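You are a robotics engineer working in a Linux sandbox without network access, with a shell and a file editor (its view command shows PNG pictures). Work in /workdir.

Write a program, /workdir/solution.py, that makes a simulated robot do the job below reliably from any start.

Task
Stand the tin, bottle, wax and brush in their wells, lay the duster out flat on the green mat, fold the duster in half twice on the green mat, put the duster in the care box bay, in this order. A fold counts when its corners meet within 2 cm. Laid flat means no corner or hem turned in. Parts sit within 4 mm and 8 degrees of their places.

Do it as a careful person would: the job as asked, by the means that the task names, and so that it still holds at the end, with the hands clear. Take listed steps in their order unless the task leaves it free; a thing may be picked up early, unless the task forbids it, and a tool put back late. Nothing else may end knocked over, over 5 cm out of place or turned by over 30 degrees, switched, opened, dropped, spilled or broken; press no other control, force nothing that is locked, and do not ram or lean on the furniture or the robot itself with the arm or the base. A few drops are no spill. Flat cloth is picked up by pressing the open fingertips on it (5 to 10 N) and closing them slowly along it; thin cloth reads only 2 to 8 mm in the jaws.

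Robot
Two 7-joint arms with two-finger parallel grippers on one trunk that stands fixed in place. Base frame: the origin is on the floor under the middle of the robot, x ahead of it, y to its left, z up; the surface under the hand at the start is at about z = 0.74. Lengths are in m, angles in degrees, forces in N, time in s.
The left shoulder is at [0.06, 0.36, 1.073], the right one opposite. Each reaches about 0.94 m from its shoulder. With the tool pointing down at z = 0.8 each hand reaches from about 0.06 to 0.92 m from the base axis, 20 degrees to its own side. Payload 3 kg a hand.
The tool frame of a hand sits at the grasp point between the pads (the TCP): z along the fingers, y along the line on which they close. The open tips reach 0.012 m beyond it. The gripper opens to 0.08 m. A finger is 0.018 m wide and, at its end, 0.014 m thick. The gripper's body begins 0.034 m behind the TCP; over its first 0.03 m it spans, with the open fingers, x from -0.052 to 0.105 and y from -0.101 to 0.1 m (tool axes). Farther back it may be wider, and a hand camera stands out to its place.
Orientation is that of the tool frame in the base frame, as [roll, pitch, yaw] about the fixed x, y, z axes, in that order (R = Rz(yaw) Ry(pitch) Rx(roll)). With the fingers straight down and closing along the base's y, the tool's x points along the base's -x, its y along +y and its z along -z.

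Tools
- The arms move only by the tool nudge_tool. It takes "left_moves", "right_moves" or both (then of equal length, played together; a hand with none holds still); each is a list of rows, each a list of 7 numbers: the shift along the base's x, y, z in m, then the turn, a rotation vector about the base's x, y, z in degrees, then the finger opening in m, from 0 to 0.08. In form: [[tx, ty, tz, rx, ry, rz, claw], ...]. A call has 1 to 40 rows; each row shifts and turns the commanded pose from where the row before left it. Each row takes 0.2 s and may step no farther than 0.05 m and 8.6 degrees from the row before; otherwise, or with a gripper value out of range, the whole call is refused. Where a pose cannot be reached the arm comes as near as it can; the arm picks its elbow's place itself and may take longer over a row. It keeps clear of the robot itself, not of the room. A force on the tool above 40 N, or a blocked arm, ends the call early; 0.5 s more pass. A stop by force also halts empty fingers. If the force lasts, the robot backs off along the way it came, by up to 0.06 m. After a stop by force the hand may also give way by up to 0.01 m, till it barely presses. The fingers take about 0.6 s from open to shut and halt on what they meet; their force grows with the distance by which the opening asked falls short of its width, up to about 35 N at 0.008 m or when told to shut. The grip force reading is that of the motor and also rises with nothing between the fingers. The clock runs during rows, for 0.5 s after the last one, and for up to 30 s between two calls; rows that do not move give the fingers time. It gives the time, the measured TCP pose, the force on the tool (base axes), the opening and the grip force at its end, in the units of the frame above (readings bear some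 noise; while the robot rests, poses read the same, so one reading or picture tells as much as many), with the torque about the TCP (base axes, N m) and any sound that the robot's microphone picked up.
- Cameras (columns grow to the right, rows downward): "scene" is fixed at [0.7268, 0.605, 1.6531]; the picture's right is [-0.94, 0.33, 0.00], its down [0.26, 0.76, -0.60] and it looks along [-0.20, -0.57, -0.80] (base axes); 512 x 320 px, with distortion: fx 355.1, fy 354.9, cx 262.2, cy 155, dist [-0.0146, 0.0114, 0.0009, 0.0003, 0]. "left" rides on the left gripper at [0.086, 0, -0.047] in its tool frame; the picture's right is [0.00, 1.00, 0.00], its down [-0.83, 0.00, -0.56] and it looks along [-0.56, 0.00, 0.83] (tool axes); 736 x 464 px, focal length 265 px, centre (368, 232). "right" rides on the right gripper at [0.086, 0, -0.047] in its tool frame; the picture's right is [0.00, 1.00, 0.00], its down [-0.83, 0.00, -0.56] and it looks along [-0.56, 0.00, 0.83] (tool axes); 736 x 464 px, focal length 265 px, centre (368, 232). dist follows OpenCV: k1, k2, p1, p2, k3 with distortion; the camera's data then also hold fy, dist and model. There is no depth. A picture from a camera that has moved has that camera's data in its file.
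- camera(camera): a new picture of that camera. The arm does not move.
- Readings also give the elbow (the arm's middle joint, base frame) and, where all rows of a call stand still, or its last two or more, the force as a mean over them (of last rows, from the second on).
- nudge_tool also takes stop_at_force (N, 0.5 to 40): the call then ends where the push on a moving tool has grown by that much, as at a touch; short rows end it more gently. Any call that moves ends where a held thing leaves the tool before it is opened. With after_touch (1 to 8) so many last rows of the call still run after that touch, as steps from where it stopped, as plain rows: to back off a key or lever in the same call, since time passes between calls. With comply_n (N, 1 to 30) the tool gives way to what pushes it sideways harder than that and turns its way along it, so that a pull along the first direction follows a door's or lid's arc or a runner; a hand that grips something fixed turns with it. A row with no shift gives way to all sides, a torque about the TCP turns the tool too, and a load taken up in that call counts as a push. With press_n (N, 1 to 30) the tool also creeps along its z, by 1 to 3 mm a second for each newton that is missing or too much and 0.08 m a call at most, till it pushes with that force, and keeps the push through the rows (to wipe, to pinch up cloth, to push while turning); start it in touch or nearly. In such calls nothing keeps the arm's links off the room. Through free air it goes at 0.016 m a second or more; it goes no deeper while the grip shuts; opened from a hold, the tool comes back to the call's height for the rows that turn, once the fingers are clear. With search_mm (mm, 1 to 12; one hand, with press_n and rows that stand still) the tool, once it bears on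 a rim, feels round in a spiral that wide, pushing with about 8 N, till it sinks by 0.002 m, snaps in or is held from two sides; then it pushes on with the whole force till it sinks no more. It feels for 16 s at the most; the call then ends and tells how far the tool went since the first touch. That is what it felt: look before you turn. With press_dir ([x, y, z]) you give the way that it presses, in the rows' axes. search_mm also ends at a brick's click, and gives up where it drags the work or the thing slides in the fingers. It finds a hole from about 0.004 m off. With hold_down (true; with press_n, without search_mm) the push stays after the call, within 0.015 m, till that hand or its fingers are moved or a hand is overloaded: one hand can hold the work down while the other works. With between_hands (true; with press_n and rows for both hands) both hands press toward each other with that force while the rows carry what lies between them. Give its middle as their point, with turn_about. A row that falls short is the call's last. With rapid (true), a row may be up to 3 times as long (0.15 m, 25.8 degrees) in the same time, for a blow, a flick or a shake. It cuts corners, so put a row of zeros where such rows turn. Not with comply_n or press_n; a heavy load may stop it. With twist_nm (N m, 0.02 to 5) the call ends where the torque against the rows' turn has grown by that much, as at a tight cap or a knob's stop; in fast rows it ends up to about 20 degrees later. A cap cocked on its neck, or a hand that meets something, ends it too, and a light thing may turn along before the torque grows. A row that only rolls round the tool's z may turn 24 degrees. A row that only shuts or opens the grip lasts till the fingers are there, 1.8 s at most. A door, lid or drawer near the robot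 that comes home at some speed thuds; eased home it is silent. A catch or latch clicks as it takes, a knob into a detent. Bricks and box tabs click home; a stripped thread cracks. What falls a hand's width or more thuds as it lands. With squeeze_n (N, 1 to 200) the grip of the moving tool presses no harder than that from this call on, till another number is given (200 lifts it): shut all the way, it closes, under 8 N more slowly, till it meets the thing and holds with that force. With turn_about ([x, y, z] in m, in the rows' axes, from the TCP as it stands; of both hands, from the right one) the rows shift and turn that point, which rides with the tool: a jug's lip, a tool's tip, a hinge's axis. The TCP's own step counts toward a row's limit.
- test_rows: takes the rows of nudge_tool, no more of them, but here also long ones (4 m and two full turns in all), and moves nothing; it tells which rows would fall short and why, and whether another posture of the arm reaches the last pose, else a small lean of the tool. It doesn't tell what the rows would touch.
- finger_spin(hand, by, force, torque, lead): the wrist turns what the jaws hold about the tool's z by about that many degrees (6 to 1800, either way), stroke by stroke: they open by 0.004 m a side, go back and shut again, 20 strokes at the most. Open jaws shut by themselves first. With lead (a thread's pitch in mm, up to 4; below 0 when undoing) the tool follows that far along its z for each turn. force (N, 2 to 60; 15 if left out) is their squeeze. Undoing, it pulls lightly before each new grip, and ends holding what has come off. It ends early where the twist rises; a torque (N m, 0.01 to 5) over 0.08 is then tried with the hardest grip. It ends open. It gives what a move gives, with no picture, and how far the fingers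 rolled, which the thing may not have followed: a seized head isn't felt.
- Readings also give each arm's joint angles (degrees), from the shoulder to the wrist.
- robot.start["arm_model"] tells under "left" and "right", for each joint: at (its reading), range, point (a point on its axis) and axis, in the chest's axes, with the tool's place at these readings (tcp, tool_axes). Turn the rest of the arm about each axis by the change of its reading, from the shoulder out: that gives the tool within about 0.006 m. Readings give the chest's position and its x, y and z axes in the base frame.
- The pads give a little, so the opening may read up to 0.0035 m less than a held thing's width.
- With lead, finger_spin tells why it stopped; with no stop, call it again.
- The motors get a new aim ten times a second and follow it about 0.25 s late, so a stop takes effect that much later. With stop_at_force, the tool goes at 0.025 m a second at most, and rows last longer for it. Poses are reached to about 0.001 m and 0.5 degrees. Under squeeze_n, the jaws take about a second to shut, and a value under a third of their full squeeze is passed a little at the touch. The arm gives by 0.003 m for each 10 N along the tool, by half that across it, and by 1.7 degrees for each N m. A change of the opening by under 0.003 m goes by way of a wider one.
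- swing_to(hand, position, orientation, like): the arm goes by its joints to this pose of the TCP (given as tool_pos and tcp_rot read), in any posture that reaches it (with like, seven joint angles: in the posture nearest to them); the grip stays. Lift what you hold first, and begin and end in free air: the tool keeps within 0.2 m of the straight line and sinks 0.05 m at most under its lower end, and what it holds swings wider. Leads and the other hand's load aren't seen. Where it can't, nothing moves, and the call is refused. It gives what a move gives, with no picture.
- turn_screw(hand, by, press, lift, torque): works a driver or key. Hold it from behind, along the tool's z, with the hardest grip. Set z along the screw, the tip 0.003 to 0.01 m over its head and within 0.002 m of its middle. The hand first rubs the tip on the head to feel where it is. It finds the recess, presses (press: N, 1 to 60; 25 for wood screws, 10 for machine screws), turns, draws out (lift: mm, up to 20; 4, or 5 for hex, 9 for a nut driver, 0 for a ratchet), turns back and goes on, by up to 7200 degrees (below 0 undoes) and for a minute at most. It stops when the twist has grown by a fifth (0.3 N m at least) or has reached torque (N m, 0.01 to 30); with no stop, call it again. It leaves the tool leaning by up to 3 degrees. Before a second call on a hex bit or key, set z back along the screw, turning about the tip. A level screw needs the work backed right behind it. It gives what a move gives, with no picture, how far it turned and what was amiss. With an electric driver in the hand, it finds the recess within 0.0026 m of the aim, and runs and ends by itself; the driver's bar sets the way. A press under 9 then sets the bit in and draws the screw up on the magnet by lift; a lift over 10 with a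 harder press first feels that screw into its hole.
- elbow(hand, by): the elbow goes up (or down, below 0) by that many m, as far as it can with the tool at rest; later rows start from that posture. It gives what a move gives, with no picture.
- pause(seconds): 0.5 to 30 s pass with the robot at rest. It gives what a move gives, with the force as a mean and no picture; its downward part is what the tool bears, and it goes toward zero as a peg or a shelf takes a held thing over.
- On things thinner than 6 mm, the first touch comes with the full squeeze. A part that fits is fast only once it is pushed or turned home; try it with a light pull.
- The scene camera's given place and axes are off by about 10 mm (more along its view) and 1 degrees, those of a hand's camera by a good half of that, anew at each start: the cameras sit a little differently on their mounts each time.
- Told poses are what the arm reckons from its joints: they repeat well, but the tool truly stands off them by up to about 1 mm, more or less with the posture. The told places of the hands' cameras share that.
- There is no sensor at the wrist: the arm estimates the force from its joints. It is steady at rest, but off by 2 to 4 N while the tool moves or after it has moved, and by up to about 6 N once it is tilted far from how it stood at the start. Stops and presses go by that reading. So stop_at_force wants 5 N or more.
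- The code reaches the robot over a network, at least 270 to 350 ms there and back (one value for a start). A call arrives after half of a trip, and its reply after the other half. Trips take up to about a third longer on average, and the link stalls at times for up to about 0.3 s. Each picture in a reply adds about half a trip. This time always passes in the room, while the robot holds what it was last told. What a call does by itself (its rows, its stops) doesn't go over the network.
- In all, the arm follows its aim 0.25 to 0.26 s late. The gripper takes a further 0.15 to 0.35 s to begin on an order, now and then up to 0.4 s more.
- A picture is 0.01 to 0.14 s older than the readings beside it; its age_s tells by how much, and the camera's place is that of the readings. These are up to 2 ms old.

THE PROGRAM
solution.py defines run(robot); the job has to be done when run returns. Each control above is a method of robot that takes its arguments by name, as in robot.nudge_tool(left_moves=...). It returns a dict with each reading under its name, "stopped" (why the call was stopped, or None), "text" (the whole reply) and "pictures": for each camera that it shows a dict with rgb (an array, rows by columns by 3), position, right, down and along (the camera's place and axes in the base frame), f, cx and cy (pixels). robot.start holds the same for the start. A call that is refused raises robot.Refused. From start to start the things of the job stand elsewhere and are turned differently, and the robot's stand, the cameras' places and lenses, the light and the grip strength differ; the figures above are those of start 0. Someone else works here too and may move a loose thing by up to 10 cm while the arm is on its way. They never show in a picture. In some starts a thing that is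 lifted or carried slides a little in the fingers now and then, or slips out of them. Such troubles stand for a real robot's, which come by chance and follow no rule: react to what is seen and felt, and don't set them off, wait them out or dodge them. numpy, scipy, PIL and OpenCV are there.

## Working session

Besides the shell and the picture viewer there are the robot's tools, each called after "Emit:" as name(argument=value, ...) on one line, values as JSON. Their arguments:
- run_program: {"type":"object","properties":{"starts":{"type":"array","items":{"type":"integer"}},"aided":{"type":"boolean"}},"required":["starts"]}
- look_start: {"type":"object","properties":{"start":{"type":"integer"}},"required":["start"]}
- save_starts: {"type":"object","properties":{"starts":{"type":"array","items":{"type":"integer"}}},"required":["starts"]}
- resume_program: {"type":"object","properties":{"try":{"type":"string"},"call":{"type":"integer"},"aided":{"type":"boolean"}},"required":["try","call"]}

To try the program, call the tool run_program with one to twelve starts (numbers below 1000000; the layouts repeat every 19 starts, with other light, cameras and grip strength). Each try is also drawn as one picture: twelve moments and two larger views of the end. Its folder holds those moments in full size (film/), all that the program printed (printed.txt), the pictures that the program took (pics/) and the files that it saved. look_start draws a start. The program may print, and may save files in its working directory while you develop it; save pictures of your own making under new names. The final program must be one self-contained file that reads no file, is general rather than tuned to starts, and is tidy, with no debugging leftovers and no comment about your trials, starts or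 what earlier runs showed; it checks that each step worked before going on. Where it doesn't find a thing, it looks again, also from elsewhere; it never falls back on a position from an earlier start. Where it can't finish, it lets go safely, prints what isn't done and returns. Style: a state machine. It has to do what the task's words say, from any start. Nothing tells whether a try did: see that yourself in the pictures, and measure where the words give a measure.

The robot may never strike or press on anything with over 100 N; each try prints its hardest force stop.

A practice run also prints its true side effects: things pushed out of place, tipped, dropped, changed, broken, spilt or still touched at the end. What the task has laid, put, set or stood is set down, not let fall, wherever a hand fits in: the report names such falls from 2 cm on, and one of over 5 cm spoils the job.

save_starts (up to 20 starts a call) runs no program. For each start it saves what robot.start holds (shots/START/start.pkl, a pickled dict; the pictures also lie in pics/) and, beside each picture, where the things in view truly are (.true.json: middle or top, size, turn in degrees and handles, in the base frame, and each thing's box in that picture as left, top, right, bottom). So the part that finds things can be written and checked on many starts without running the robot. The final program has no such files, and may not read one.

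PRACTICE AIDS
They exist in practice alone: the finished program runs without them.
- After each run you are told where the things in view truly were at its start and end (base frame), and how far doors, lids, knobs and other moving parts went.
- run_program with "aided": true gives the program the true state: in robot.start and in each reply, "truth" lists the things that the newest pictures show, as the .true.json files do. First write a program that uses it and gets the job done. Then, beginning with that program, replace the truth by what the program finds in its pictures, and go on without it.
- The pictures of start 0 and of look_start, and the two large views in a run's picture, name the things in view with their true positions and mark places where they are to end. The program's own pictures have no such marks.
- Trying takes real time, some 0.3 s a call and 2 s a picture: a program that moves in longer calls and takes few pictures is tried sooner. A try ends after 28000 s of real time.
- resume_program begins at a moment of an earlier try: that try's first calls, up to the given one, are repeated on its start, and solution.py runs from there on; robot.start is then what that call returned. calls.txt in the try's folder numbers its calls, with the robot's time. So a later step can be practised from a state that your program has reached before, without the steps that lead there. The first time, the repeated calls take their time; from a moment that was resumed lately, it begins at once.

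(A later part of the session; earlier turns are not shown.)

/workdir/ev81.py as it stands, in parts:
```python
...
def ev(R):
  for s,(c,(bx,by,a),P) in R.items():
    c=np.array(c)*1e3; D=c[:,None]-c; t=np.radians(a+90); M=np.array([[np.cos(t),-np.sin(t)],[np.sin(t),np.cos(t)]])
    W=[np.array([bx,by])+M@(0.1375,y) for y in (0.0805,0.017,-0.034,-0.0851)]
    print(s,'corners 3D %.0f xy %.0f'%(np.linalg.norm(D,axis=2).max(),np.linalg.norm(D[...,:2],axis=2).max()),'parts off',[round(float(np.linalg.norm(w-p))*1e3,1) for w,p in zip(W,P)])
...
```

Emit:
run_program(starts=[193,197,198,201,203,205,207,3071,5208,7777,12345,90210])

```text
start 193: the program ran to its end; ended at 320 s after 126 calls; force stops 0; side effects: none; picture: runs/084_start193/film.png
truly, at the start (base frame, m): dubbin tin middle [0.465, 0.283, 0.754], turned -109.0 degrees; oil bottle middle [0.442, 0.139, 0.779], turned 144.0 degrees; wax block middle [0.477, 0.006, 0.757], turned 159.0 degrees; horsehair brush middle [0.498, -0.071, 0.757], turned -122.0 degrees; duster middle [0.62, -0.273, 0.759], its own corners [[0.615, -0.166, 0.741], [0.624, -0.264, 0.741], [0.706, -0.378, 0.741], [0.565, -0.225, 0.741]], 20% lying open; green mat top [0.628, -0.23, 0.74], turned -90.0 degrees; care box bay top [0.641, 0.095, 0.746], turned -90.0 degrees; wooden care box middle [0.678, 0.095, 0.753], turned -90.0 degrees; order box lid flap middle [0.648, 0.437, 0.741], turned to 0.0 degrees (shut 90.0, open 0.0); pocket panel middle [0.718, -0.545, 0.759], turned -90.0 degrees
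truly, at the end (base frame, m): dubbin tin middle [0.622, 0.299, 0.754], turned 103.0 degrees; oil bottle middle [0.442, 0.139, 0.779], turned 144.0 degrees; wax block middle [0.477, 0.006, 0.757], turned 159.0 degrees; horsehair brush middle [0.498, -0.071, 0.757], turned -122.0 degrees; duster middle [0.62, -0.273, 0.759], its own corners [[0.615, -0.166, 0.741], [0.624, -0.264, 0.741], [0.706, -0.378, 0.741], [0.565, -0.225, 0.741]], 20% lying open; green mat top [0.628, -0.23, 0.74], turned -90.0 degrees; care box bay top [0.641, 0.095, 0.746], turned -90.0 degrees; order box right lid wing middle [0.539, 0.538, 0.741], turned to 0.0 degrees (shut 90.0, open 0.0); order box right back ear middle [0.53, 0.65, 0.741], turned to 0.0 degrees (shut 90.0, open 0.0); order box right side middle [0.53, 0.761, 0.741], turned to 0.0 degrees (shut 90.0, open 0.0); order box lid middle [0.648, 0.541, 0.741], turned to 0.0 degrees (shut 90.0, open 0.0); order box back wall middle [0.648, 0.649, 0.741], turned to -0.0 degrees (shut 90.0, open 0.0); order box lid flap middle [0.648, 0.437, 0.741], turned to 0.0 degrees (shut 90.0, open 0.0); pocket panel middle [0.718, -0.545, 0.759], turned -90.0 degrees; order box middle [0.648, 0.761, 0.741], turned 180.0 degrees; order box right front ear middle [0.53, 0.873, 0.741], turned to -0.0 degrees (shut 90.0, open 0.0)
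truly, parts that move: order box lid flap turns from 90 (shut) to 0 (open) degrees: 0 at the start, 0 to 0 on the way, 0 at the end; order box right lid wing turns from 90 (shut) to 0 (open) degrees: 0 at the start, 0 to 0 on the way, 0 at the end; order box right side turns from 90 (shut) to 0 (open) degrees: 0 at the start, 0 to 0 on the way, 0 at the end; order box lid turns from 90 (shut) to 0 (open) degrees: 0 at the start, 0 to 0 on the way, 0 at the end; order box back wall turns from 90 (shut) to 0 (open) degrees: -0 at the start, -0 to -0 on the way, -0 at the end; order box right front ear turns from 90 (shut) to 0 (open) degrees: -0 at the start, -0 to -0 on the way, -0 at the end; order box left lid wing turns from 90 (shut) to 0 (open) degrees: 0 at the start, 0 to 0 on the way, 0 at the end; order box right back ear turns from 90 (shut) to 0 (open) degrees: 0 at the start, 0 to 0 on the way, 0 at the end
Setback: stopped in row 8 (left hand): the held thing left the tool; the commanded pose is now the measured one
Setback: the tin is not in sight
Setback: stopped in row 13 (left hand): the held thing left the tool; the commanded pose is now the measured one
Setback: the tin is not in sight
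Setback: the tin is not in sight
Setback: the tin is not in sight
Setback: the tin is not in sight
Setback: the tin is not where it was
Setback: the tin is not in sight
Setback: the tin is not in sight
Setback: the tin is not in sight
Setback: the tin is not in sight
Setback: the tin is not in sight
Setback: the tin is not in sight
Setback: the tin is not in sight
Setback: the tin is not in sight
Setback: the tin is not in sight
Setback: the tin is not in sight
Setback: the tin is not in sight
Setback: the tin is not in sight
Setback: the tin is not in sight
Setback: the tin is not in sight
Setback: the tin is not in sight
Setback: the tin is not in sight
Setback: the tin is not in sight
Setback: the tin is not in sight
Setback: the tin is not in sight
Setback: the tin is not in sight
Setback: the tin is not in sight
Setback: the tin is not in sight
Setback: the tin is not in sight
Setback: the tin is not in sight
Setback: no grip is open on the tin
Setback: the tin is not in sight
Setback: the tin is not where it was
Setback: the tin is not in sight
Setback: the tin is not in sight
Setback: the tin is not in sight
Setback: the tin is not in sight
Setback: the tin is not where it was
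Not done: the tin is not in its well; the bottle is not in its well; the wax is not in its well; the brush is not in its well; the duster has 0 of its 2 folds and is not stowed in the bay

start 197: the program ran to its end; ended at 1221 s after 420 calls; force stops 0; side effects: none; picture: runs/084_start197/film.png
truly, at the start (base frame, m): dubbin tin middle [0.538, 0.155, 0.754], turned -83.0 degrees; oil bottle middle [0.626, 0.274, 0.779], turned -161.0 degrees; wax block middle [0.545, 0.092, 0.757], turned -13.0 degrees; horsehair brush middle [0.506, 0.238, 0.757], turned 115.0 degrees; duster middle [0.71, -0.205, 0.761], its own corners [[0.635, -0.095, 0.744], [0.692, -0.232, 0.741], [0.85, -0.225, 0.741], [0.631, -0.231, 0.754]], 22% lying open; green mat top [0.678, -0.23, 0.74], turned -90.0 degrees; care box bay top [0.691, 0.095, 0.746], turned -90.0 degrees; wooden care box middle [0.728, 0.095, 0.753], turned -90.0 degrees
truly, at the end (base frame, m): dubbin tin middle [0.832, 0.17, 0.76], turned -64.0 degrees; oil bottle middle [0.829, 0.106, 0.785], turned -156.0 degrees; wax block middle [0.829, 0.056, 0.763], turned -90.0 degrees; horsehair brush middle [0.827, 0.005, 0.763], turned 89.0 degrees; duster middle [0.692, 0.086, 0.752], its own corners [[0.627, 0.007, 0.756], [0.626, 0.01, 0.754], [0.625, 0.026, 0.765], [0.623, 0.015, 0.756]], 24% lying open; green mat top [0.678, -0.23, 0.74], turned -90.0 degrees; care box bay top [0.693, 0.092, 0.746], turned -91.0 degrees; order box right back ear middle [0.58, 0.65, 0.741], turned to 0.0 degrees (shut 90.0, open 0.0); order box right lid wing middle [0.589, 0.538, 0.741], turned to 0.0 degrees (shut 90.0, open 0.0); order box right side middle [0.58, 0.761, 0.741], turned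 to 0.0 degrees (shut 90.0, open 0.0); order box lid middle [0.698, 0.541, 0.741], turned to 0.0 degrees (shut 90.0, open 0.0); order box back wall middle [0.698, 0.649, 0.741], turned to -0.0 degrees (shut 90.0, open 0.0); order box lid flap middle [0.698, 0.438, 0.741], turned to 0.0 degrees (shut 90.0, open 0.0); order box right front ear middle [0.58, 0.873, 0.741], turned to -0.0 degrees (shut 90.0, open 0.0); order box middle [0.698, 0.761, 0.741], turned 180.0 degrees
truly, parts that move: order box right back ear turns from 90 (shut) to 0 (open) degrees: 0 at the start, 0 to 0 on the way, 0 at the end; order box right lid wing turns from 90 (shut) to 0 (open) degrees: 0 at the start, 0 to 0 on the way, 0 at the end; order box right side turns from 90 (shut) to 0 (open) degrees: 0 at the start, 0 to 0 on the way, 0 at the end; order box lid turns from 90 (shut) to 0 (open) degrees: 0 at the start, 0 to 0 on the way, 0 at the end; order box back wall turns from 90 (shut) to 0 (open) degrees: -0 at the start, -0 to -0 on the way, -0 at the end; order box lid flap turns from 90 (shut) to 0 (open) degrees: 0 at the start, 0 to 0 on the way, 0 at the end; order box right front ear turns from 90 (shut) to 0 (open) degrees: -0 at the start, -0 to -0 on the way, -0 at the end; order box left lid wing turns from 90 (shut) to 0 (open) degrees: 0 at the start, 0 to 0 on the way, 0 at the end
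Setback: the fingers did not take up the cloth
Setback: the brush is not where it was
The job is done.

start 198: the program ran to its end; ended at 645 s after 230 calls; force stops 0; side effects: none; picture: runs/084_start198/film.png
truly, at the start (base frame, m): dubbin tin middle [0.371, 0.16, 0.754], turned -75.0 degrees; oil bottle middle [0.418, 0.234, 0.779], turned -56.0 degrees; wax block middle [0.428, 0.323, 0.757], turned 18.0 degrees; horsehair brush middle [0.427, 0.026, 0.757], turned 47.0 degrees; duster middle [0.543, -0.191, 0.764], its own corners [[0.525, -0.079, 0.741], [0.509, -0.202, 0.741], [0.632, -0.244, 0.743], [0.49, -0.17, 0.755]], 17% lying open; green mat top [0.578, -0.18, 0.74], turned -90.0 degrees; care box bay top [0.591, 0.145, 0.746], turned -90.0 degrees; wooden care box middle [0.628, 0.145, 0.753], turned -90.0 degrees; order box lid flap middle [0.598, 0.488, 0.741], turned to 0.0 degrees (shut 90.0, open 0.0); pocket panel middle [0.668, -0.495, 0.759], turned -90.0 degrees
truly, at the end (base frame, m): dubbin tin middle [0.728, 0.226, 0.76], turned -82.0 degrees; oil bottle middle [0.727, 0.163, 0.785], turned -59.0 degrees; wax block middle [0.728, 0.111, 0.763], turned 90.0 degrees; horsehair brush middle [0.728, 0.062, 0.763], turned 90.0 degrees; duster middle [0.593, 0.139, 0.751], its own corners [[0.518, 0.069, 0.754], [0.524, 0.072, 0.757], [0.529, 0.083, 0.765], [0.518, 0.067, 0.747]], 26% lying open; green mat top [0.578, -0.18, 0.74], turned -90.0 degrees; care box bay top [0.591, 0.145, 0.746], turned -90.0 degrees; order box right lid wing middle [0.489, 0.588, 0.741], turned to 0.0 degrees (shut 90.0, open 0.0); order box right back ear middle [0.48, 0.7, 0.741], turned to 0.0 degrees (shut 90.0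, open 0.0); order box lid middle [0.598, 0.591, 0.741], turned to 0.0 degrees (shut 90.0, open 0.0); order box lid flap middle [0.598, 0.488, 0.741], turned to 0.0 degrees (shut 90.0, open 0.0); order box back wall middle [0.598, 0.699, 0.741], turned to -0.0 degrees (shut 90.0, open 0.0); order box right side middle [0.48, 0.811, 0.741], turned to 0.0 degrees (shut 90.0, open 0.0); pocket panel middle [0.668, -0.495, 0.759], turned -90.0 degrees; order box middle [0.598, 0.811, 0.741], turned 180.0 degrees; order box left lid wing middle [0.707, 0.588, 0.741], turned to 0.0 degrees (shut 90.0, open 0.0)
truly, parts that move: order box lid flap turns from 90 (shut) to 0 (open) degrees: 0 at the start, 0 to 0 on the way, 0 at the end; order box right lid wing turns from 90 (shut) to 0 (open) degrees: 0 at the start, 0 to 0 on the way, 0 at the end; order box right back ear turns from 90 (shut) to 0 (open) degrees: 0 at the start, 0 to 0 on the way, 0 at the end; order box lid turns from 90 (shut) to 0 (open) degrees: 0 at the start, 0 to 0 on the way, 0 at the end; order box back wall turns from 90 (shut) to 0 (open) degrees: -0 at the start, -0 to -0 on the way, -0 at the end; order box right side turns from 90 (shut) to 0 (open) degrees: 0 at the start, 0 to 0 on the way, 0 at the end; order box left lid wing turns from 90 (shut) to 0 (open) degrees: 0 at the start, 0 to 0 on the way, 0 at the end; order box left back ear turns from 90 (shut) to 0 (open) degrees: 0 at the start, 0 to 0 on the way, 0 at the end
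Setback: the fingers did not take up the cloth
The job is done.

start 201: the program ran to its end; ended at 890 s after 297 calls; force stops 0; side effects: none; picture: runs/084_start201/film.png
truly, at the start (base frame, m): dubbin tin middle [0.524, 0.153, 0.754], turned 169.0 degrees; oil bottle middle [0.675, 0.319, 0.779], turned 73.0 degrees; wax block middle [0.489, 0.269, 0.757], turned 35.0 degrees; horsehair brush middle [0.498, 0.059, 0.757], turned -84.0 degrees; duster middle [0.719, -0.186, 0.758], its own corners [[0.664, -0.093, 0.741], [0.699, -0.185, 0.741], [0.818, -0.221, 0.745], [0.644, -0.239, 0.741]], 24% lying open; green mat top [0.678, -0.18, 0.74], turned -90.0 degrees; care box bay top [0.691, 0.145, 0.746], turned -90.0 degrees; wooden care box middle [0.728, 0.145, 0.753], turned -90.0 degrees; order box lid flap middle [0.698, 0.488, 0.741], turned to 0.0 degrees (shut 90.0, open 0.0); order box right lid wing middle [0.589, 0.588, 0.741], turned to 0.0 degrees (shut 90.0, open 0.0)
truly, at the end (base frame, m): dubbin tin middle [0.828, 0.225, 0.76], turned 167.0 degrees; oil bottle middle [0.828, 0.162, 0.785], turned 80.0 degrees; wax block middle [0.828, 0.11, 0.763], turned -90.0 degrees; horsehair brush middle [0.828, 0.061, 0.763], turned -90.0 degrees; duster middle [0.68, 0.143, 0.751], its own corners [[0.61, 0.078, 0.759], [0.606, 0.075, 0.75], [0.606, 0.074, 0.749], [0.606, 0.078, 0.747]], 25% lying open; green mat top [0.678, -0.18, 0.74], turned -90.0 degrees; care box bay top [0.691, 0.145, 0.746], turned -90.0 degrees; order box right lid wing middle [0.589, 0.588, 0.741], turned to 0.0 degrees (shut 90.0, open 0.0); order box lid middle [0.698, 0.591, 0.741], turned to 0.0 degrees (shut 90.0, open 0.0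); order box lid flap middle [0.698, 0.488, 0.741], turned to 0.0 degrees (shut 90.0, open 0.0)
truly, parts that move: order box lid flap turns from 90 (shut) to 0 (open) degrees: 0 at the start, 0 to 0 on the way, 0 at the end; order box right lid wing turns from 90 (shut) to 0 (open) degrees: 0 at the start, 0 to 0 on the way, 0 at the end; order box right back ear turns from 90 (shut) to 0 (open) degrees: 0 at the start, 0 to 0 on the way, 0 at the end; order box lid turns from 90 (shut) to 0 (open) degrees: 0 at the start, 0 to 0 on the way, 0 at the end; order box back wall turns from 90 (shut) to 0 (open) degrees: -0 at the start, -0 to -0 on the way, -0 at the end; order box left lid wing turns from 90 (shut) to 0 (open) degrees: 0 at the start, 0 to 0 on the way, 0 at the end; order box left back ear turns from 90 (shut) to 0 (open) degrees: 0 at the start, 0 to 0 on the way, 0 at the end; order box right side turns from 90 (shut) to 0 (open) degrees: 0 at the start, 0 to 0 on the way, 0 at the end
Setback: the duster has slipped out of the jaws
The job is done.

start 203: the program ran to its end; ended at 665 s after 238 calls; force stops 0; side effects: none; picture: runs/084_start203/film.png
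truly, at the start (base frame, m): dubbin tin middle [0.427, 0.103, 0.754], turned -108.0 degrees; oil bottle middle [0.375, 0.197, 0.779], turned -99.0 degrees; wax block middle [0.405, 0.034, 0.757], turned 57.0 degrees; horsehair brush middle [0.498, -0.052, 0.757], turned 58.0 degrees; duster middle [0.571, -0.16, 0.762], its own corners [[0.487, -0.091, 0.742], [0.57, -0.141, 0.741], [0.708, -0.174, 0.741], [0.502, -0.177, 0.754]], 19% lying open; green mat top [0.578, -0.18, 0.74], turned -90.0 degrees; care box bay top [0.591, 0.145, 0.746], turned -90.0 degrees; pocket panel middle [0.668, -0.495, 0.759], turned -90.0 degrees; wooden care box middle [0.628, 0.145, 0.753], turned -90.0 degrees; flap panel middle [0.758, -0.495, 0.759], turned -90.0 degrees; panel rest middle [0.773, -0.495, 0.748], turned -90.0 degrees; ring tab middle [0.863, -0.417, 0.759], turned -90.0 degrees
truly, at the end (base frame, m): dubbin tin middle [0.73, 0.224, 0.76], turned -111.0 degrees; oil bottle middle [0.729, 0.16, 0.785], turned -94.0 degrees; wax block middle [0.73, 0.109, 0.763], turned 90.0 degrees; horsehair brush middle [0.73, 0.057, 0.763], turned 90.0 degrees; duster middle [0.583, 0.138, 0.751], its own corners [[0.514, 0.071, 0.76], [0.513, 0.067, 0.756], [0.518, 0.061, 0.75], [0.517, 0.065, 0.747]], 26% lying open; green mat top [0.578, -0.18, 0.74], turned -90.0 degrees; care box bay top [0.592, 0.143, 0.746], turned -90.0 degrees; order box right lid wing middle [0.489, 0.588, 0.741], turned to 0.0 degrees (shut 90.0, open 0.0); order box right back ear middle [0.48, 0.7, 0.741], turned to 0.0 degrees (shut 90.0, open 0.0); order box lid middle [0.598, 0.591, 0.741], turned to 0.0 degrees (shut 90.0, open 0.0); order box lid flap middle [0.598, 0.487, 0.741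], turned to 0.0 degrees (shut 90.0, open 0.0); order box back wall middle [0.598, 0.699, 0.741], turned to -0.0 degrees (shut 90.0, open 0.0); order box right side middle [0.48, 0.811, 0.741], turned to 0.0 degrees (shut 90.0, open 0.0); pocket panel middle [0.668, -0.495, 0.759], turned -90.0 degrees; order box middle [0.598, 0.811, 0.741], turned 180.0 degrees; order box left lid wing middle [0.707, 0.588, 0.741], turned to 0.0 degrees (shut 90.0, open 0.0)
truly, parts that move: order box right lid wing turns from 90 (shut) to 0 (open) degrees: 0 at the start, 0 to 0 on the way, 0 at the end; order box right back ear turns from 90 (shut) to 0 (open) degrees: 0 at the start, 0 to 0 on the way, 0 at the end; order box lid turns from 90 (shut) to 0 (open) degrees: 0 at the start, 0 to 0 on the way, 0 at the end; order box lid flap turns from 90 (shut) to 0 (open) degrees: 0 at the start, 0 to 0 on the way, 0 at the end; order box back wall turns from 90 (shut) to 0 (open) degrees: -0 at the start, -0 to -0 on the way, -0 at the end; order box right side turns from 90 (shut) to 0 (open) degrees: 0 at the start, 0 to 0 on the way, 0 at the end; order box left lid wing turns from 90 (shut) to 0 (open) degrees: 0 at the start, 0 to 0 on the way, 0 at the end; order box left back ear turns from 90 (shut) to 0 (open) degrees: 0 at the start, 0 to 0 on the way, 0 at the end
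Setback: the wax is not squarely in the jaws
Setback: the wax is not in sight
The job is done.

start 205: the program ran to its end; ended at 609 s after 220 calls; force stops 0; side effects: none; picture: runs/084_start205/film.png
truly, at the start (base frame, m): dubbin tin middle [0.496, 0.192, 0.754], turned 23.0 degrees; oil bottle middle [0.675, 0.307, 0.779], turned -80.0 degrees; wax block middle [0.533, 0.022, 0.757], turned -173.0 degrees; horsehair brush middle [0.49, 0.097, 0.757], turned 180.0 degrees; duster middle [0.653, -0.2, 0.759], its own corners [[0.592, -0.102, 0.741], [0.637, -0.202, 0.741], [0.78, -0.248, 0.754], [0.589, -0.199, 0.741]], 25% lying open; green mat top [0.678, -0.18, 0.74], turned -90.0 degrees; care box bay top [0.691, 0.145, 0.746], turned -90.0 degrees; pocket panel middle [0.768, -0.495, 0.759], turned -90.0 degrees; wooden care box middle [0.728, 0.145, 0.753], turned -90.0 degrees; flap panel middle [0.858, -0.495, 0.759], turned -90.0 degrees; order box lid flap middle [0.698, 0.487, 0.741], turned to 0.0 degrees (shut 90.0, open 0.0)
truly, at the end (base frame, m): dubbin tin middle [0.827, 0.226, 0.76], turned 20.0 degrees; oil bottle middle [0.828, 0.161, 0.785], turned -78.0 degrees; wax block middle [0.828, 0.111, 0.763], turned 91.0 degrees; horsehair brush middle [0.827, 0.062, 0.763], turned -90.0 degrees; duster middle [0.688, 0.136, 0.753], its own corners [[0.618, 0.065, 0.756], [0.619, 0.066, 0.748], [0.619, 0.064, 0.749], [0.619, 0.062, 0.751]], 24% lying open; green mat top [0.678, -0.18, 0.74], turned -90.0 degrees; care box bay top [0.691, 0.145, 0.746], turned -90.0 degrees; order box right lid wing middle [0.589, 0.588, 0.741], turned to 0.0 degrees (shut 90.0, open 0.0); order box right back ear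 middle [0.58, 0.7, 0.741], turned to 0.0 degrees (shut 90.0, open 0.0); order box right side middle [0.58, 0.811, 0.741], turned to 0.0 degrees (shut 90.0, open 0.0); order box lid middle [0.698, 0.591, 0.741], turned to 0.0 degrees (shut 90.0, open 0.0); order box lid flap middle [0.698, 0.487, 0.741], turned to 0.0 degrees (shut 90.0, open 0.0); order box back wall middle [0.698, 0.699, 0.741], turned to -0.0 degrees (shut 90.0, open 0.0)
truly, parts that move: order box lid flap turns from 90 (shut) to 0 (open) degrees: 0 at the start, 0 to 0 on the way, 0 at the end; order box right lid wing turns from 90 (shut) to 0 (open) degrees: 0 at the start, 0 to 0 on the way, 0 at the end; order box right back ear turns from 90 (shut) to 0 (open) degrees: 0 at the start, 0 to 0 on the way, 0 at the end; order box right side turns from 90 (shut) to 0 (open) degrees: 0 at the start, 0 to 0 on the way, 0 at the end; order box lid turns from 90 (shut) to 0 (open) degrees: 0 at the start, 0 to 0 on the way, 0 at the end; order box back wall turns from 90 (shut) to 0 (open) degrees: -0 at the start, -0 to -0 on the way, -0 at the end; order box left lid wing turns from 90 (shut) to 0 (open) degrees: 0 at the start, 0 to 0 on the way, 0 at the end; order box left back ear turns from 90 (shut) to 0 (open) degrees: 0 at the start, 0 to 0 on the way, 0 at the end
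Setback: the fingers did not take up the cloth
The job is done.

start 207: the program ran to its end; ended at 952 s after 327 calls; force stops 0; side effects: none; picture: runs/084_start207/film.png
truly, at the start (base frame, m): dubbin tin middle [0.528, 0.32, 0.754], turned 103.0 degrees; oil bottle middle [0.616, 0.354, 0.779], turned 83.0 degrees; wax block middle [0.529, 0.246, 0.757], turned 122.0 degrees; horsehair brush middle [0.485, 0.165, 0.757], turned -151.0 degrees; duster middle [0.687, -0.172, 0.762], its own corners [[0.655, -0.062, 0.746], [0.669, -0.183, 0.741], [0.787, -0.202, 0.747], [0.617, -0.143, 0.741]], 19% lying open; green mat top [0.678, -0.13, 0.74], turned -90.0 degrees; care box bay top [0.691, 0.195, 0.746], turned -90.0 degrees; wooden care box middle [0.728, 0.195, 0.753], turned -90.0 degrees; order box lid flap middle [0.698, 0.538, 0.741], turned to 0.0 degrees (shut 90.0, open 0.0); pocket panel middle [0.768, -0.445, 0.759], turned -90.0 degrees; order box right lid wing middle [0.589, 0.638, 0.741], turned to 0.0 degrees (shut 90.0, open 0.0)
truly, at the end (base frame, m): dubbin tin middle [0.828, 0.273, 0.76], turned 99.0 degrees; oil bottle middle [0.827, 0.211, 0.785], turned 88.0 degrees; wax block middle [0.829, 0.161, 0.763], turned 90.0 degrees; horsehair brush middle [0.829, 0.108, 0.763], turned -90.0 degrees; duster middle [0.685, 0.188, 0.752], its own corners [[0.616, 0.116, 0.751], [0.618, 0.119, 0.763], [0.617, 0.121, 0.763], [0.612, 0.118, 0.751]], 25% lying open; green mat top [0.678, -0.13, 0.74], turned -90.0 degrees; care box bay top [0.691, 0.194, 0.746], turned -90.0 degrees; order box right lid wing middle [0.589, 0.638, 0.741], turned to 0.0 degrees (shut 90.0, open 0.0); order box right back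 ear middle [0.58, 0.75, 0.741], turned to 0.0 degrees (shut 90.0, open 0.0); order box lid flap middle [0.698, 0.538, 0.741], turned to 0.0 degrees (shut 90.0, open 0.0); order box lid middle [0.698, 0.641, 0.741], turned to 0.0 degrees (shut 90.0, open 0.0); order box back wall middle [0.698, 0.749, 0.741], turned to -0.0 degrees (shut 90.0, open 0.0)
truly, parts that move: order box lid flap turns from 90 (shut) to 0 (open) degrees: 0 at the start, 0 to 0 on the way, 0 at the end; order box right lid wing turns from 90 (shut) to 0 (open) degrees: 0 at the start, 0 to 0 on the way, 0 at the end; order box right back ear turns from 90 (shut) to 0 (open) degrees: 0 at the start, 0 to 0 on the way, 0 at the end; order box lid turns from 90 (shut) to 0 (open) degrees: 0 at the start, 0 to 0 on the way, 0 at the end; order box right side turns from 90 (shut) to 0 (open) degrees: 0 at the start, 0 to 0 on the way, 0 at the end; order box back wall turns from 90 (shut) to 0 (open) degrees: -0 at the start, -0 to -0 on the way, -0 at the end; order box left lid wing turns from 90 (shut) to 0 (open) degrees: 0 at the start, 0 to 0 on the way, 0 at the end
Setback: the duster has slipped out of the jaws
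The job is done.

start 3071: the program ran to its end; ended at 606 s after 216 calls; force stops 0; side effects: none; picture: runs/084_start3071/film.png
truly, at the start (base frame, m): dubbin tin middle [0.479, 0.256, 0.754], turned -147.0 degrees; oil bottle middle [0.433, 0.134, 0.779], turned 16.0 degrees; wax block middle [0.491, 0.123, 0.757], turned 145.0 degrees; horsehair brush middle [0.565, -0.031, 0.757], turned -8.0 degrees; duster middle [0.646, -0.15, 0.76], its own corners [[0.632, -0.042, 0.741], [0.654, -0.131, 0.741], [0.739, -0.243, 0.747], [0.575, -0.117, 0.741]], 22% lying open; green mat top [0.628, -0.13, 0.74], turned -90.0 degrees; care box bay top [0.641, 0.195, 0.746], turned -90.0 degrees; pocket panel middle [0.718, -0.445, 0.759], turned -90.0 degrees; wooden care box middle [0.678, 0.195, 0.753], turned -90.0 degrees; flap panel middle [0.808, -0.445, 0.759], turned -90.0 degrees; panel rest middle [0.823, -0.445, 0.748], turned -90.0 degrees; ring tab middle [0.913, -0.367, 0.759], turned -90.0 degrees; order box lid flap middle [0.648, 0.538, 0.741], turned to 0.0 degrees (shut 90.0, open 0.0); cat badge middle [0.911, -0.445, 0.759], turned -90.0 degrees
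truly, at the end (base frame, m): dubbin tin middle [0.778, 0.275, 0.76], turned -154.0 degrees; oil bottle middle [0.777, 0.213, 0.785], turned 16.0 degrees; wax block middle [0.776, 0.16, 0.763], turned 91.0 degrees; horsehair brush middle [0.776, 0.11, 0.763], turned 90.0 degrees; duster middle [0.63, 0.188, 0.752], its own corners [[0.562, 0.116, 0.76], [0.562, 0.117, 0.747], [0.562, 0.114, 0.75], [0.563, 0.114, 0.752]], 25% lying open; green mat top [0.628, -0.13, 0.74], turned -90.0 degrees; care box bay top [0.64, 0.195, 0.746], turned -90.0 degrees; order box right lid wing middle [0.539, 0.638, 0.741], turned to 0.0 degrees (shut 90.0, open 0.0); order box right back ear middle [0.53, 0.75, 0.741], turned to 0.0 degrees (shut 90.0, open 0.0); order box lid flap middle [0.648, 0.538, 0.741], turned to 0.0 degrees (shut 90.0, open 0.0); order box lid middle [0.648, 0.641, 0.741], turned to 0.0 degrees (shut 90.0, open 0.0); order box back wall middle [0.648, 0.749, 0.741], turned to -0.0 degrees (shut 90.0, open 0.0); order box right side middle [0.53, 0.861, 0.741], turned to 0.0 degrees (shut 90.0, open 0.0); pocket panel middle [0.718, -0.445, 0.759], turned -90.0 degrees
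truly, parts that move: order box lid flap turns from 90 (shut) to 0 (open) degrees: 0 at the start, 0 to 0 on the way, 0 at the end; order box right lid wing turns from 90 (shut) to 0 (open) degrees: 0 at the start, 0 to 0 on the way, 0 at the end; order box right back ear turns from 90 (shut) to 0 (open) degrees: 0 at the start, 0 to 0 on the way, 0 at the end; order box lid turns from 90 (shut) to 0 (open) degrees: 0 at the start, 0 to 0 on the way, 0 at the end; order box back wall turns from 90 (shut) to 0 (open) degrees: -0 at the start, -0 to -0 on the way, -0 at the end; order box right side turns from 90 (shut) to 0 (open) degrees: 0 at the start, 0 to 0 on the way, 0 at the end; order box left lid wing turns from 90 (shut) to 0 (open) degrees: 0 at the start, 0 to 0 on the way, 0 at the end
Setback: the fingers did not take up the cloth
The job is done.

start 5208: the program ran to its end; ended at 737 s after 254 calls; force stops 0; side effects: none; picture: runs/084_start5208/film.png
truly, at the start (base frame, m): dubbin tin middle [0.391, 0.13, 0.754], turned 131.0 degrees; oil bottle middle [0.426, 0.237, 0.779], turned -109.0 degrees; wax block middle [0.51, -0.164, 0.757], turned -140.0 degrees; horsehair brush middle [0.411, 0.017, 0.757], turned 117.0 degrees; duster middle [0.588, -0.202, 0.761], its own corners [[0.581, -0.094, 0.741], [0.581, -0.187, 0.741], [0.673, -0.309, 0.747], [0.543, -0.158, 0.75]], 19% lying open; green mat top [0.578, -0.23, 0.74], turned -90.0 degrees; care box bay top [0.591, 0.095, 0.746], turned -90.0 degrees; wooden care box middle [0.628, 0.095, 0.753], turned -90.0 degrees; order box lid flap middle [0.598, 0.437, 0.741], turned to 0.0 degrees (shut 90.0, open 0.0); order box right lid wing middle [0.489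, 0.538, 0.741], turned to 0.0 degrees (shut 90.0, open 0.0); order box lid middle [0.598, 0.541, 0.741], turned to 0.0 degrees (shut 90.0, open 0.0)
truly, at the end (base frame, m): dubbin tin middle [0.73, 0.174, 0.76], turned 112.0 degrees; oil bottle middle [0.727, 0.11, 0.785], turned -107.0 degrees; wax block middle [0.728, 0.061, 0.763], turned -90.0 degrees; horsehair brush middle [0.728, 0.011, 0.763], turned 90.0 degrees; duster middle [0.577, 0.098, 0.752], its own corners [[0.501, 0.037, 0.755], [0.496, 0.04, 0.747], [0.498, 0.036, 0.748], [0.499, 0.038, 0.75]], 25% lying open; green mat top [0.578, -0.23, 0.74], turned -90.0 degrees; care box bay top [0.591, 0.095, 0.746], turned -90.0 degrees; order box right lid wing middle [0.489, 0.538, 0.741], turned to 0.0 degrees (shut 90.0, open 0.0); order box right back ear middle [0.48, 0.65, 0.741], turned to 0.0 degrees (shut 90.0, open 0.0); order box right side middle [0.48, 0.761, 0.741], turned to 0.0 degrees (shut 90.0, open 0.0); order box lid middle [0.598, 0.541, 0.741], turned to 0.0 degrees (shut 90.0, open 0.0); order box back wall middle [0.598, 0.649, 0.741], turned to -0.0 degrees (shut 90.0, open 0.0); order box lid flap middle [0.598, 0.437, 0.741], turned to 0.0 degrees (shut 90.0, open 0.0); pocket panel middle [0.668, -0.545, 0.759], turned -90.0 degrees; order box middle [0.598, 0.761, 0.741], turned 180.0 degrees; order box right front ear middle [0.48, 0.873, 0.741], turned to -0.0 degrees (shut 90.0, open 0.0)
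truly, parts that move: order box lid flap turns from 90 (shut) to 0 (open) degrees: 0 at the start, 0 to 0 on the way, 0 at the end; order box right lid wing turns from 90 (shut) to 0 (open) degrees: 0 at the start, 0 to 0 on the way, 0 at the end; order box lid turns from 90 (shut) to 0 (open) degrees: 0 at the start, 0 to 0 on the way, 0 at the end; order box right back ear turns from 90 (shut) to 0 (open) degrees: 0 at the start, 0 to 0 on the way, 0 at the end; order box right side turns from 90 (shut) to 0 (open) degrees: 0 at the start, 0 to 0 on the way, 0 at the end; order box back wall turns from 90 (shut) to 0 (open) degrees: -0 at the start, -0 to -0 on the way, -0 at the end; order box right front ear turns from 90 (shut) to 0 (open) degrees: -0 at the start, -0 to -0 on the way, -0 at the end; order box left lid wing turns from 90 (shut) to 0 (open) degrees: 0 at the start, 0 to 0 on the way, 0 at the end
Setback: the hand met something over the tin
Setback: the bottle is not in sight
Setback: the fingers did not take up the cloth
The job is done.

start 7777: the program ran to its end; ended at 628 s after 217 calls; force stops 0; side effects: none; picture: runs/084_start7777/film.png
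truly, at the start (base frame, m): dubbin tin middle [0.37, 0.273, 0.754], turned 39.0 degrees; oil bottle middle [0.447, 0.363, 0.779], turned -109.0 degrees; wax block middle [0.354, -0.01, 0.757], turned 84.0 degrees; horsehair brush middle [0.398, 0.113, 0.757], turned -167.0 degrees; duster middle [0.55, -0.121, 0.76], its own corners [[0.522, -0.017, 0.741], [0.542, -0.124, 0.741], [0.656, -0.205, 0.755], [0.465, -0.116, 0.741]], 26% lying open; green mat top [0.528, -0.13, 0.74], turned -90.0 degrees; care box bay top [0.541, 0.195, 0.746], turned -90.0 degrees; wooden care box middle [0.578, 0.195, 0.753], turned -90.0 degrees; pocket panel middle [0.618, -0.445, 0.759], turned -90.0 degrees; ring tab middle [0.813, -0.367, 0.759], turned -90.0 degrees; flap panel middle [0.708, -0.445, 0.759], turned -90.0 degrees; panel rest middle [0.723, -0.445, 0.748], turned -90.0 degrees; cat badge middle [0.81, -0.445, 0.759], turned -90.0 degrees; order box lid flap middle [0.548, 0.537, 0.741], turned to 0.0 degrees (shut 90.0, open 0.0)
truly, at the end (base frame, m): dubbin tin middle [0.68, 0.275, 0.76], turned 38.0 degrees; oil bottle middle [0.678, 0.211, 0.785], turned -102.0 degrees; wax block middle [0.678, 0.161, 0.763], turned 90.0 degrees; horsehair brush middle [0.678, 0.11, 0.763], turned -90.0 degrees; duster middle [0.536, 0.187, 0.751], its own corners [[0.476, 0.111, 0.758], [0.474, 0.11, 0.748], [0.477, 0.109, 0.755], [0.477, 0.106, 0.758]], 25% lying open; green mat top [0.528, -0.13, 0.74], turned -90.0 degrees; care box bay top [0.541, 0.195, 0.746], turned -90.0 degrees; order box right lid wing middle [0.439, 0.638, 0.741], turned to 0.0 degrees (shut 90.0, open 0.0); order box lid flap middle [0.548, 0.537, 0.741], turned to 0.0 degrees (shut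 90.0, open 0.0); order box lid middle [0.548, 0.641, 0.741], turned to 0.0 degrees (shut 90.0, open 0.0); order box right back ear middle [0.43, 0.75, 0.741], turned to 0.0 degrees (shut 90.0, open 0.0); pocket panel middle [0.618, -0.445, 0.759], turned -90.0 degrees; order box left lid wing middle [0.657, 0.638, 0.741], turned to 0.0 degrees (shut 90.0, open 0.0); order box right side middle [0.43, 0.861, 0.741], turned to 0.0 degrees (shut 90.0, open 0.0); small satchel middle [0.7, -0.7, 0.77], turned -90.0 degrees; flap panel middle [0.708, -0.445, 0.759], turned -90.0 degrees
truly, parts that move: order box lid flap turns from 90 (shut) to 0 (open) degrees: 0 at the start, 0 to 0 on the way, 0 at the end; order box right lid wing turns from 90 (shut) to 0 (open) degrees: 0 at the start, 0 to 0 on the way, 0 at the end; order box lid turns from 90 (shut) to 0 (open) degrees: 0 at the start, 0 to 0 on the way, 0 at the end; order box back wall turns from 90 (shut) to 0 (open) degrees: -0 at the start, -0 to -0 on the way, -0 at the end; order box left lid wing turns from 90 (shut) to 0 (open) degrees: 0 at the start, 0 to 0 on the way, 0 at the end; order box left back ear turns from 90 (shut) to 0 (open) degrees: 0 at the start, 0 to 0 on the way, 0 at the end; order box right back ear turns from 90 (shut) to 0 (open) degrees: 0 at the start, 0 to 0 on the way, 0 at the end; order box right side turns from 90 (shut) to 0 (open) degrees: 0 at the start, 0 to 0 on the way, 0 at the end
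The job is done.

start 12345: the program ran to its end; ended at 2804 s after 865 calls; force stops 0; side effects: none; picture: runs/084_start12345/film.png
truly, at the start (base frame, m): dubbin tin middle [0.573, 0.184, 0.754], turned -171.0 degrees; oil bottle middle [0.716, 0.011, 0.779], turned -123.0 degrees; wax block middle [0.608, -0.015, 0.757], turned 136.0 degrees; horsehair brush middle [0.562, 0.104, 0.757], turned 153.0 degrees; duster middle [0.757, -0.147, 0.765], its own corners [[0.695, -0.063, 0.741], [0.755, -0.146, 0.741], [0.881, -0.18, 0.748], [0.701, -0.137, 0.741]], 18% lying open; green mat top [0.728, -0.13, 0.74], turned -90.0 degrees; care box bay top [0.741, 0.195, 0.746], turned -90.0 degrees; wooden care box middle [0.778, 0.195, 0.753], turned -90.0 degrees
truly, at the end (base frame, m): dubbin tin middle [0.879, 0.275, 0.76], turned -170.0 degrees; oil bottle middle [0.879, 0.212, 0.785], turned -128.0 degrees; wax block middle [0.878, 0.16, 0.763], turned 90.0 degrees; horsehair brush middle [0.878, 0.11, 0.763], turned 90.0 degrees; duster middle [0.732, 0.198, 0.752], its own corners [[0.656, 0.126, 0.756], [0.658, 0.127, 0.747], [0.668, 0.14, 0.764], [0.664, 0.13, 0.761]], 25% lying open; green mat top [0.728, -0.13, 0.74], turned -90.0 degrees; care box bay top [0.741, 0.195, 0.746], turned -90.0 degrees; order box right lid wing middle [0.639, 0.638, 0.741], turned to 0.0 degrees (shut 90.0, open 0.0); order box right back ear middle [0.63, 0.75, 0.741], turned to 0.0 degrees (shut 90.0, open 0.0); order box lid flap middle [0.748, 0.537, 0.741], turned to 0.0 degrees (shut 90.0, open 0.0); order box lid middle [0.748, 0.641, 0.741], turned to 0.0 degrees (shut 90.0, open 0.0)
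truly, parts that move: order box right lid wing turns from 90 (shut) to 0 (open) degrees: 0 at the start, 0 to 0 on the way, 0 at the end; order box right back ear turns from 90 (shut) to 0 (open) degrees: 0 at the start, 0 to 0 on the way, 0 at the end; order box lid flap turns from 90 (shut) to 0 (open) degrees: 0 at the start, 0 to 0 on the way, 0 at the end; order box lid turns from 90 (shut) to 0 (open) degrees: 0 at the start, 0 to 0 on the way, 0 at the end; order box left lid wing turns from 90 (shut) to 0 (open) degrees: 0 at the start, 0 to 0 on the way, 0 at the end
Setback: the left arm fell short
Setback: the fingers did not take up the cloth
Setback: the fingers did not take up the cloth
Setback: the fingers did not take up the cloth
The job is done.

start 90210: the program ran to its end; ended at 913 s after 306 calls; force stops 0; side effects: none; picture: runs/084_start90210/film.png
truly, at the start (base frame, m): dubbin tin middle [0.528, 0.32, 0.754], turned 103.0 degrees; oil bottle middle [0.617, 0.354, 0.779], turned 83.0 degrees; wax block middle [0.529, 0.245, 0.757], turned 122.0 degrees; horsehair brush middle [0.485, 0.165, 0.757], turned -151.0 degrees; duster middle [0.687, -0.172, 0.762], its own corners [[0.655, -0.062, 0.746], [0.669, -0.184, 0.741], [0.786, -0.202, 0.747], [0.617, -0.143, 0.741]], 19% lying open; green mat top [0.678, -0.13, 0.74], turned -90.0 degrees; care box bay top [0.691, 0.195, 0.746], turned -90.0 degrees; pocket panel middle [0.768, -0.445, 0.759], turned -90.0 degrees; wooden care box middle [0.728, 0.195, 0.753], turned -90.0 degrees; flap panel middle [0.858, -0.445, 0.759], turned -90.0 degrees; panel rest middle [0.873, -0.445, 0.748], turned -90.0 degrees
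truly, at the end (base frame, m): dubbin tin middle [0.828, 0.276, 0.76], turned 109.0 degrees; oil bottle middle [0.829, 0.211, 0.785], turned 85.0 degrees; wax block middle [0.828, 0.162, 0.763], turned 89.0 degrees; horsehair brush middle [0.829, 0.11, 0.763], turned -90.0 degrees; duster middle [0.685, 0.194, 0.752], its own corners [[0.619, 0.132, 0.765], [0.609, 0.127, 0.747], [0.613, 0.12, 0.753], [0.614, 0.127, 0.757]], 25% lying open; green mat top [0.678, -0.13, 0.74], turned -90.0 degrees; care box bay top [0.692, 0.195, 0.746], turned -90.0 degrees; order box right lid wing middle [0.589, 0.638, 0.741], turned to 0.0 degrees (shut 90.0, open 0.0); order box lid flap middle [0.698, 0.537, 0.741], turned to 0.0 degrees (shut 90.0, open 0.0); order box lid middle [0.698, 0.641, 0.741], turned to 0.0 degrees (shut 90.0, open 0.0); order box back wall middle [0.698, 0.749, 0.741], turned to -0.0 degrees (shut 90.0, open 0.0)
truly, parts that move: order box right lid wing turns from 90 (shut) to 0 (open) degrees: 0 at the start, 0 to 0 on the way, 0 at the end; order box right back ear turns from 90 (shut) to 0 (open) degrees: 0 at the start, 0 to 0 on the way, 0 at the end; order box lid flap turns from 90 (shut) to 0 (open) degrees: 0 at the start, 0 to 0 on the way, 0 at the end; order box lid turns from 90 (shut) to 0 (open) degrees: 0 at the start, 0 to 0 on the way, 0 at the end; order box right side turns from 90 (shut) to 0 (open) degrees: 0 at the start, 0 to 0 on the way, 0 at the end; order box back wall turns from 90 (shut) to 0 (open) degrees: -0 at the start, -0 to -0 on the way, -0 at the end; order box left lid wing turns from 90 (shut) to 0 (open) degrees: 0 at the start, 0 to 0 on the way, 0 at the end; order box left back ear turns from 90 (shut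) to 0 (open) degrees: 0 at the start, 0 to 0 on the way, 0 at the end
The job is done.
```

```bash
cd /workdir && cmp solution.py src/final_v1.py && cmp solution.py runs/084_start193/solution.py && echo unchanged && python3 - <<'EOF'
from ev81 import ev
ev({197:([[0.627,0.007,0.756],[0.626,0.01,0.754],[0.625,0.026,0.765],[0.623,0.015,0.756]],(0.693,0.092,-91),[(0.832,0.17),(0.829,0.106),(0.829,0.056),(0.827,0.005)]),
198:([[0.518,0.069,0.754],[0.524,0.072,0.757],[0.529,0.083,0.765],[0.518,0.067,0.747]],(0.591,0.145,-90),[(0.728,0.226),(0.727,0.163),(0.728,0.111),(0.728,0.062)]),
201:([[0.61,0.078,0.759],[0.606,0.075,0.75],[0.606,0.074,0.749],[0.606,0.078,0.747]],(0.691,0.145,-90),[(0.828,0.225),(0.828,0.162),(0.828,0.11),(0.828,0.061)]),
203:([[0.514,0.071,0.76],[0.513,0.067,0.756],[0.518,0.061,0.75],[0.517,0.065,0.747]],(0.592,0.143,-90),[(0.73,0.224),(0.729,0.16),(0.73,0.109),(0.73,0.057)]),
205:([[0.618,0.065,0.756],[0.619,0.066,0.748],[0.619,0.064,0.749],[0.619,0.062,0.751]],(0.691,0.145,-90),[(0.827,0.226),(0.828,0.161),(0.828,0.111),(0.827,0.062)]),
207:([[0.616,0.116,0.751],[0.618,0.119,0.763],[0.617,0.121,0.763],[0.612,0.118,0.751]],(0.691,0.194,-90),[(0.828,0.273),(0.827,0.211),(0.829,0.161),(0.829,0.108)]),
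3071:([[0.562,0.116,0.76],[0.562,0.117,0.747],[0.562,0.114,0.75],[0.563,0.114,0.752]],(0.64,0.195,-90),[(0.778,0.275),(0.777,0.213),(0.776,0.16),(0.776,0.11)]),
5208:([[0.501,0.037,0.755],[0.496,0.04,0.747],[0.498,0.036,0.748],[0.499,0.038,0.75]],(0.591,0.095,-90),[(0.73,0.174),(0.727,0.11),(0.728,0.061),(0.728,0.011)]),
7777:([[0.476,0.111,0.758],[0.474,0.11,0.748],[0.477,0.109,0.755],[0.477,0.106,0.758]],(0.541,0.195,-90),[(0.68,0.275),(0.678,0.211),(0.678,0.161),(0.678,0.11)]),
12345:([[0.656,0.126,0.756],[0.658,0.127,0.747],[0.668,0.14,0.764],[0.664,0.13,0.761]],(0.741,0.195,-90),[(0.879,0.275),(0.879,0.212),(0.878,0.16),(0.878,0.11)]),
90210:([[0.619,0.132,0.765],[0.609,0.127,0.747],[0.613,0.12,0.753],[0.614,0.127,0.757]],(0.692,0.195,-90),[(0.828,0.276),(0.829,0.211),(0.828,0.162),(0.829,0.11)])})
EOF
timeout 50 python3 stages.py 084_start{197,198,201,203,205,207,3071,5208,7777,12345,90210} | cut -c1-200
python3 - <<'EOF'
import cv2,glob,numpy as np
fs=sorted(glob.glob('/workdir/runs/084_start193/pics/*_left.png'))
fs=[fs[i] for i in (5,7,9,12,len(fs)-3,len(fs)-1)]
ims=[]
for f in fs:
    im=cv2.resize(cv2.imread(f),(490,309),interpolation=cv2.INTER_AREA); cv2.putText(im,f.split('/')[-1][:5],(4,16),0,0.55,(0,255,255),1,cv2.LINE_AA); ims.append(im)
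cv2.imwrite('/workdir/v/t.png',np.vstack([np.hstack(ims[:3]),np.hstack(ims[3:])]))
EOF
```

```text
unchanged
197 corners 3D 21 xy 19 parts off [0.1, 1.9, 1.0, 2.1]
198 corners 3D 26 xy 19 parts off [0.7, 1.8, 0.5, 2.2]
201 corners 3D 13 xy 6 parts off [0.7, 0.5, 1.1, 1.2]
203 corners 3D 15 xy 11 parts off [0.7, 0.5, 0.5, 1.0]
205 corners 3D 8 xy 4 parts off [1.6, 1.1, 0.5, 2.6]
207 corners 3D 13 xy 6 parts off [1.6, 1.5, 1.1, 1.0]
3071 corners 3D 13 xy 3 parts off [0.7, 1.1, 1.8, 1.5]
5208 corners 3D 10 xy 6 parts off [2.1, 2.5, 0.5, 1.2]
7777 corners 3D 11 xy 5 parts off [1.6, 1.1, 0.5, 0.5]
12345 corners 3D 24 xy 18 parts off [0.7, 0.5, 1.1, 0.5]
90210 corners 3D 21 xy 13 parts off [1.6, 1.1, 1.8, 0.5]
084_start197 [(405, 286, 286, 0.65, -0.22), (420, 286, 143, 0.58, -0.21), (430, 282, 142, 0.58, -0.22), (441, 147, 146, 0.58, -0.29), (461, 146, 146, 0.58, -0.3)]
084_start198 [(201, 292, 291, 0.59, -0.18), (217, 294, 145, 0.51, -0.18), (228, 291, 144, 0.51, -0.18), (239, 150, 145, 0.51, -0.26), (260, 147, 147, 0.51, -0.26)]
084_start201 [(275, 298, 297, 0.66, -0.16), (290, 300, 148, 0.58, -0.16), (301, 297, 147, 0.58, -0.16), (312, 150, 150, 0.58, -0.24), (331, 152, 150, 0.58, -0.24)]
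084_start203 [(209, 308, 305, 0.61, -0.18), (224, 309, 153, 0.52, -0.18), (236, 307, 153, 0.52, -0.18), (247, 158, 157, 0.52, -0.26), (267, 157, 155, 0.52, -0.27)]
084_start205 [(190, 299, 298, 0.65, -0.17), (206, 300, 149, 0.57, -0.16), (217, 298, 147, 0.57, -0.15), (228, 153, 152, 0.57, -0.23), (248, 153, 152, 0.57, -0.24)]
084_start207 [(307, 293, 293, 0.66, -0.11), (322, 296, 147, 0.58, -0.1), (333, 293, 148, 0.58, -0.1), (344, 149, 148, 0.58, -0.18), (363, 153, 150, 0.58, -0.19)]
084_start3071 [(185, 300, 296, 0.59, -0.14), (201, 299, 149, 0.52, -0.13), (212, 298, 149, 0.52, -0.13), (223, 152, 150, 0.52, -0.21), (243, 153, 149, 0.52, -0.22)]
084_start5208 [(226, 292, 290, 0.6, -0.22), (241, 294, 147, 0.52, -0.21), (253, 290, 147, 0.52, -0.21), (263, 148, 145, 0.52, -0.28), (284, 149, 148, 0.52, -0.29)]
084_start7777 [(186, 299, 296, 0.55, -0.13), (202, 298, 148, 0.48, -0.13), (214, 297, 148, 0.48, -0.13), (225, 153, 150, 0.48, -0.21), (246, 152, 150, 0.48, -0.22)]
084_start12345 [(815, 295, 290, 0.68, -0.11), (830, 299, 147, 0.62, -0.11), (840, 295, 147, 0.62, -0.11), (854, 294, 147, 0.62, -0.11), (868, 287, 149, 0.62, -0.11), (884, 292, 148, 0.62, -0.11), (894
084_start90210 [(284, 298, 298, 0.67, -0.11), (299, 302, 149, 0.58, -0.1), (310, 303, 149, 0.58, -0.11), (321, 156, 152, 0.57, -0.18), (340, 155, 151, 0.58, -0.19)]
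```

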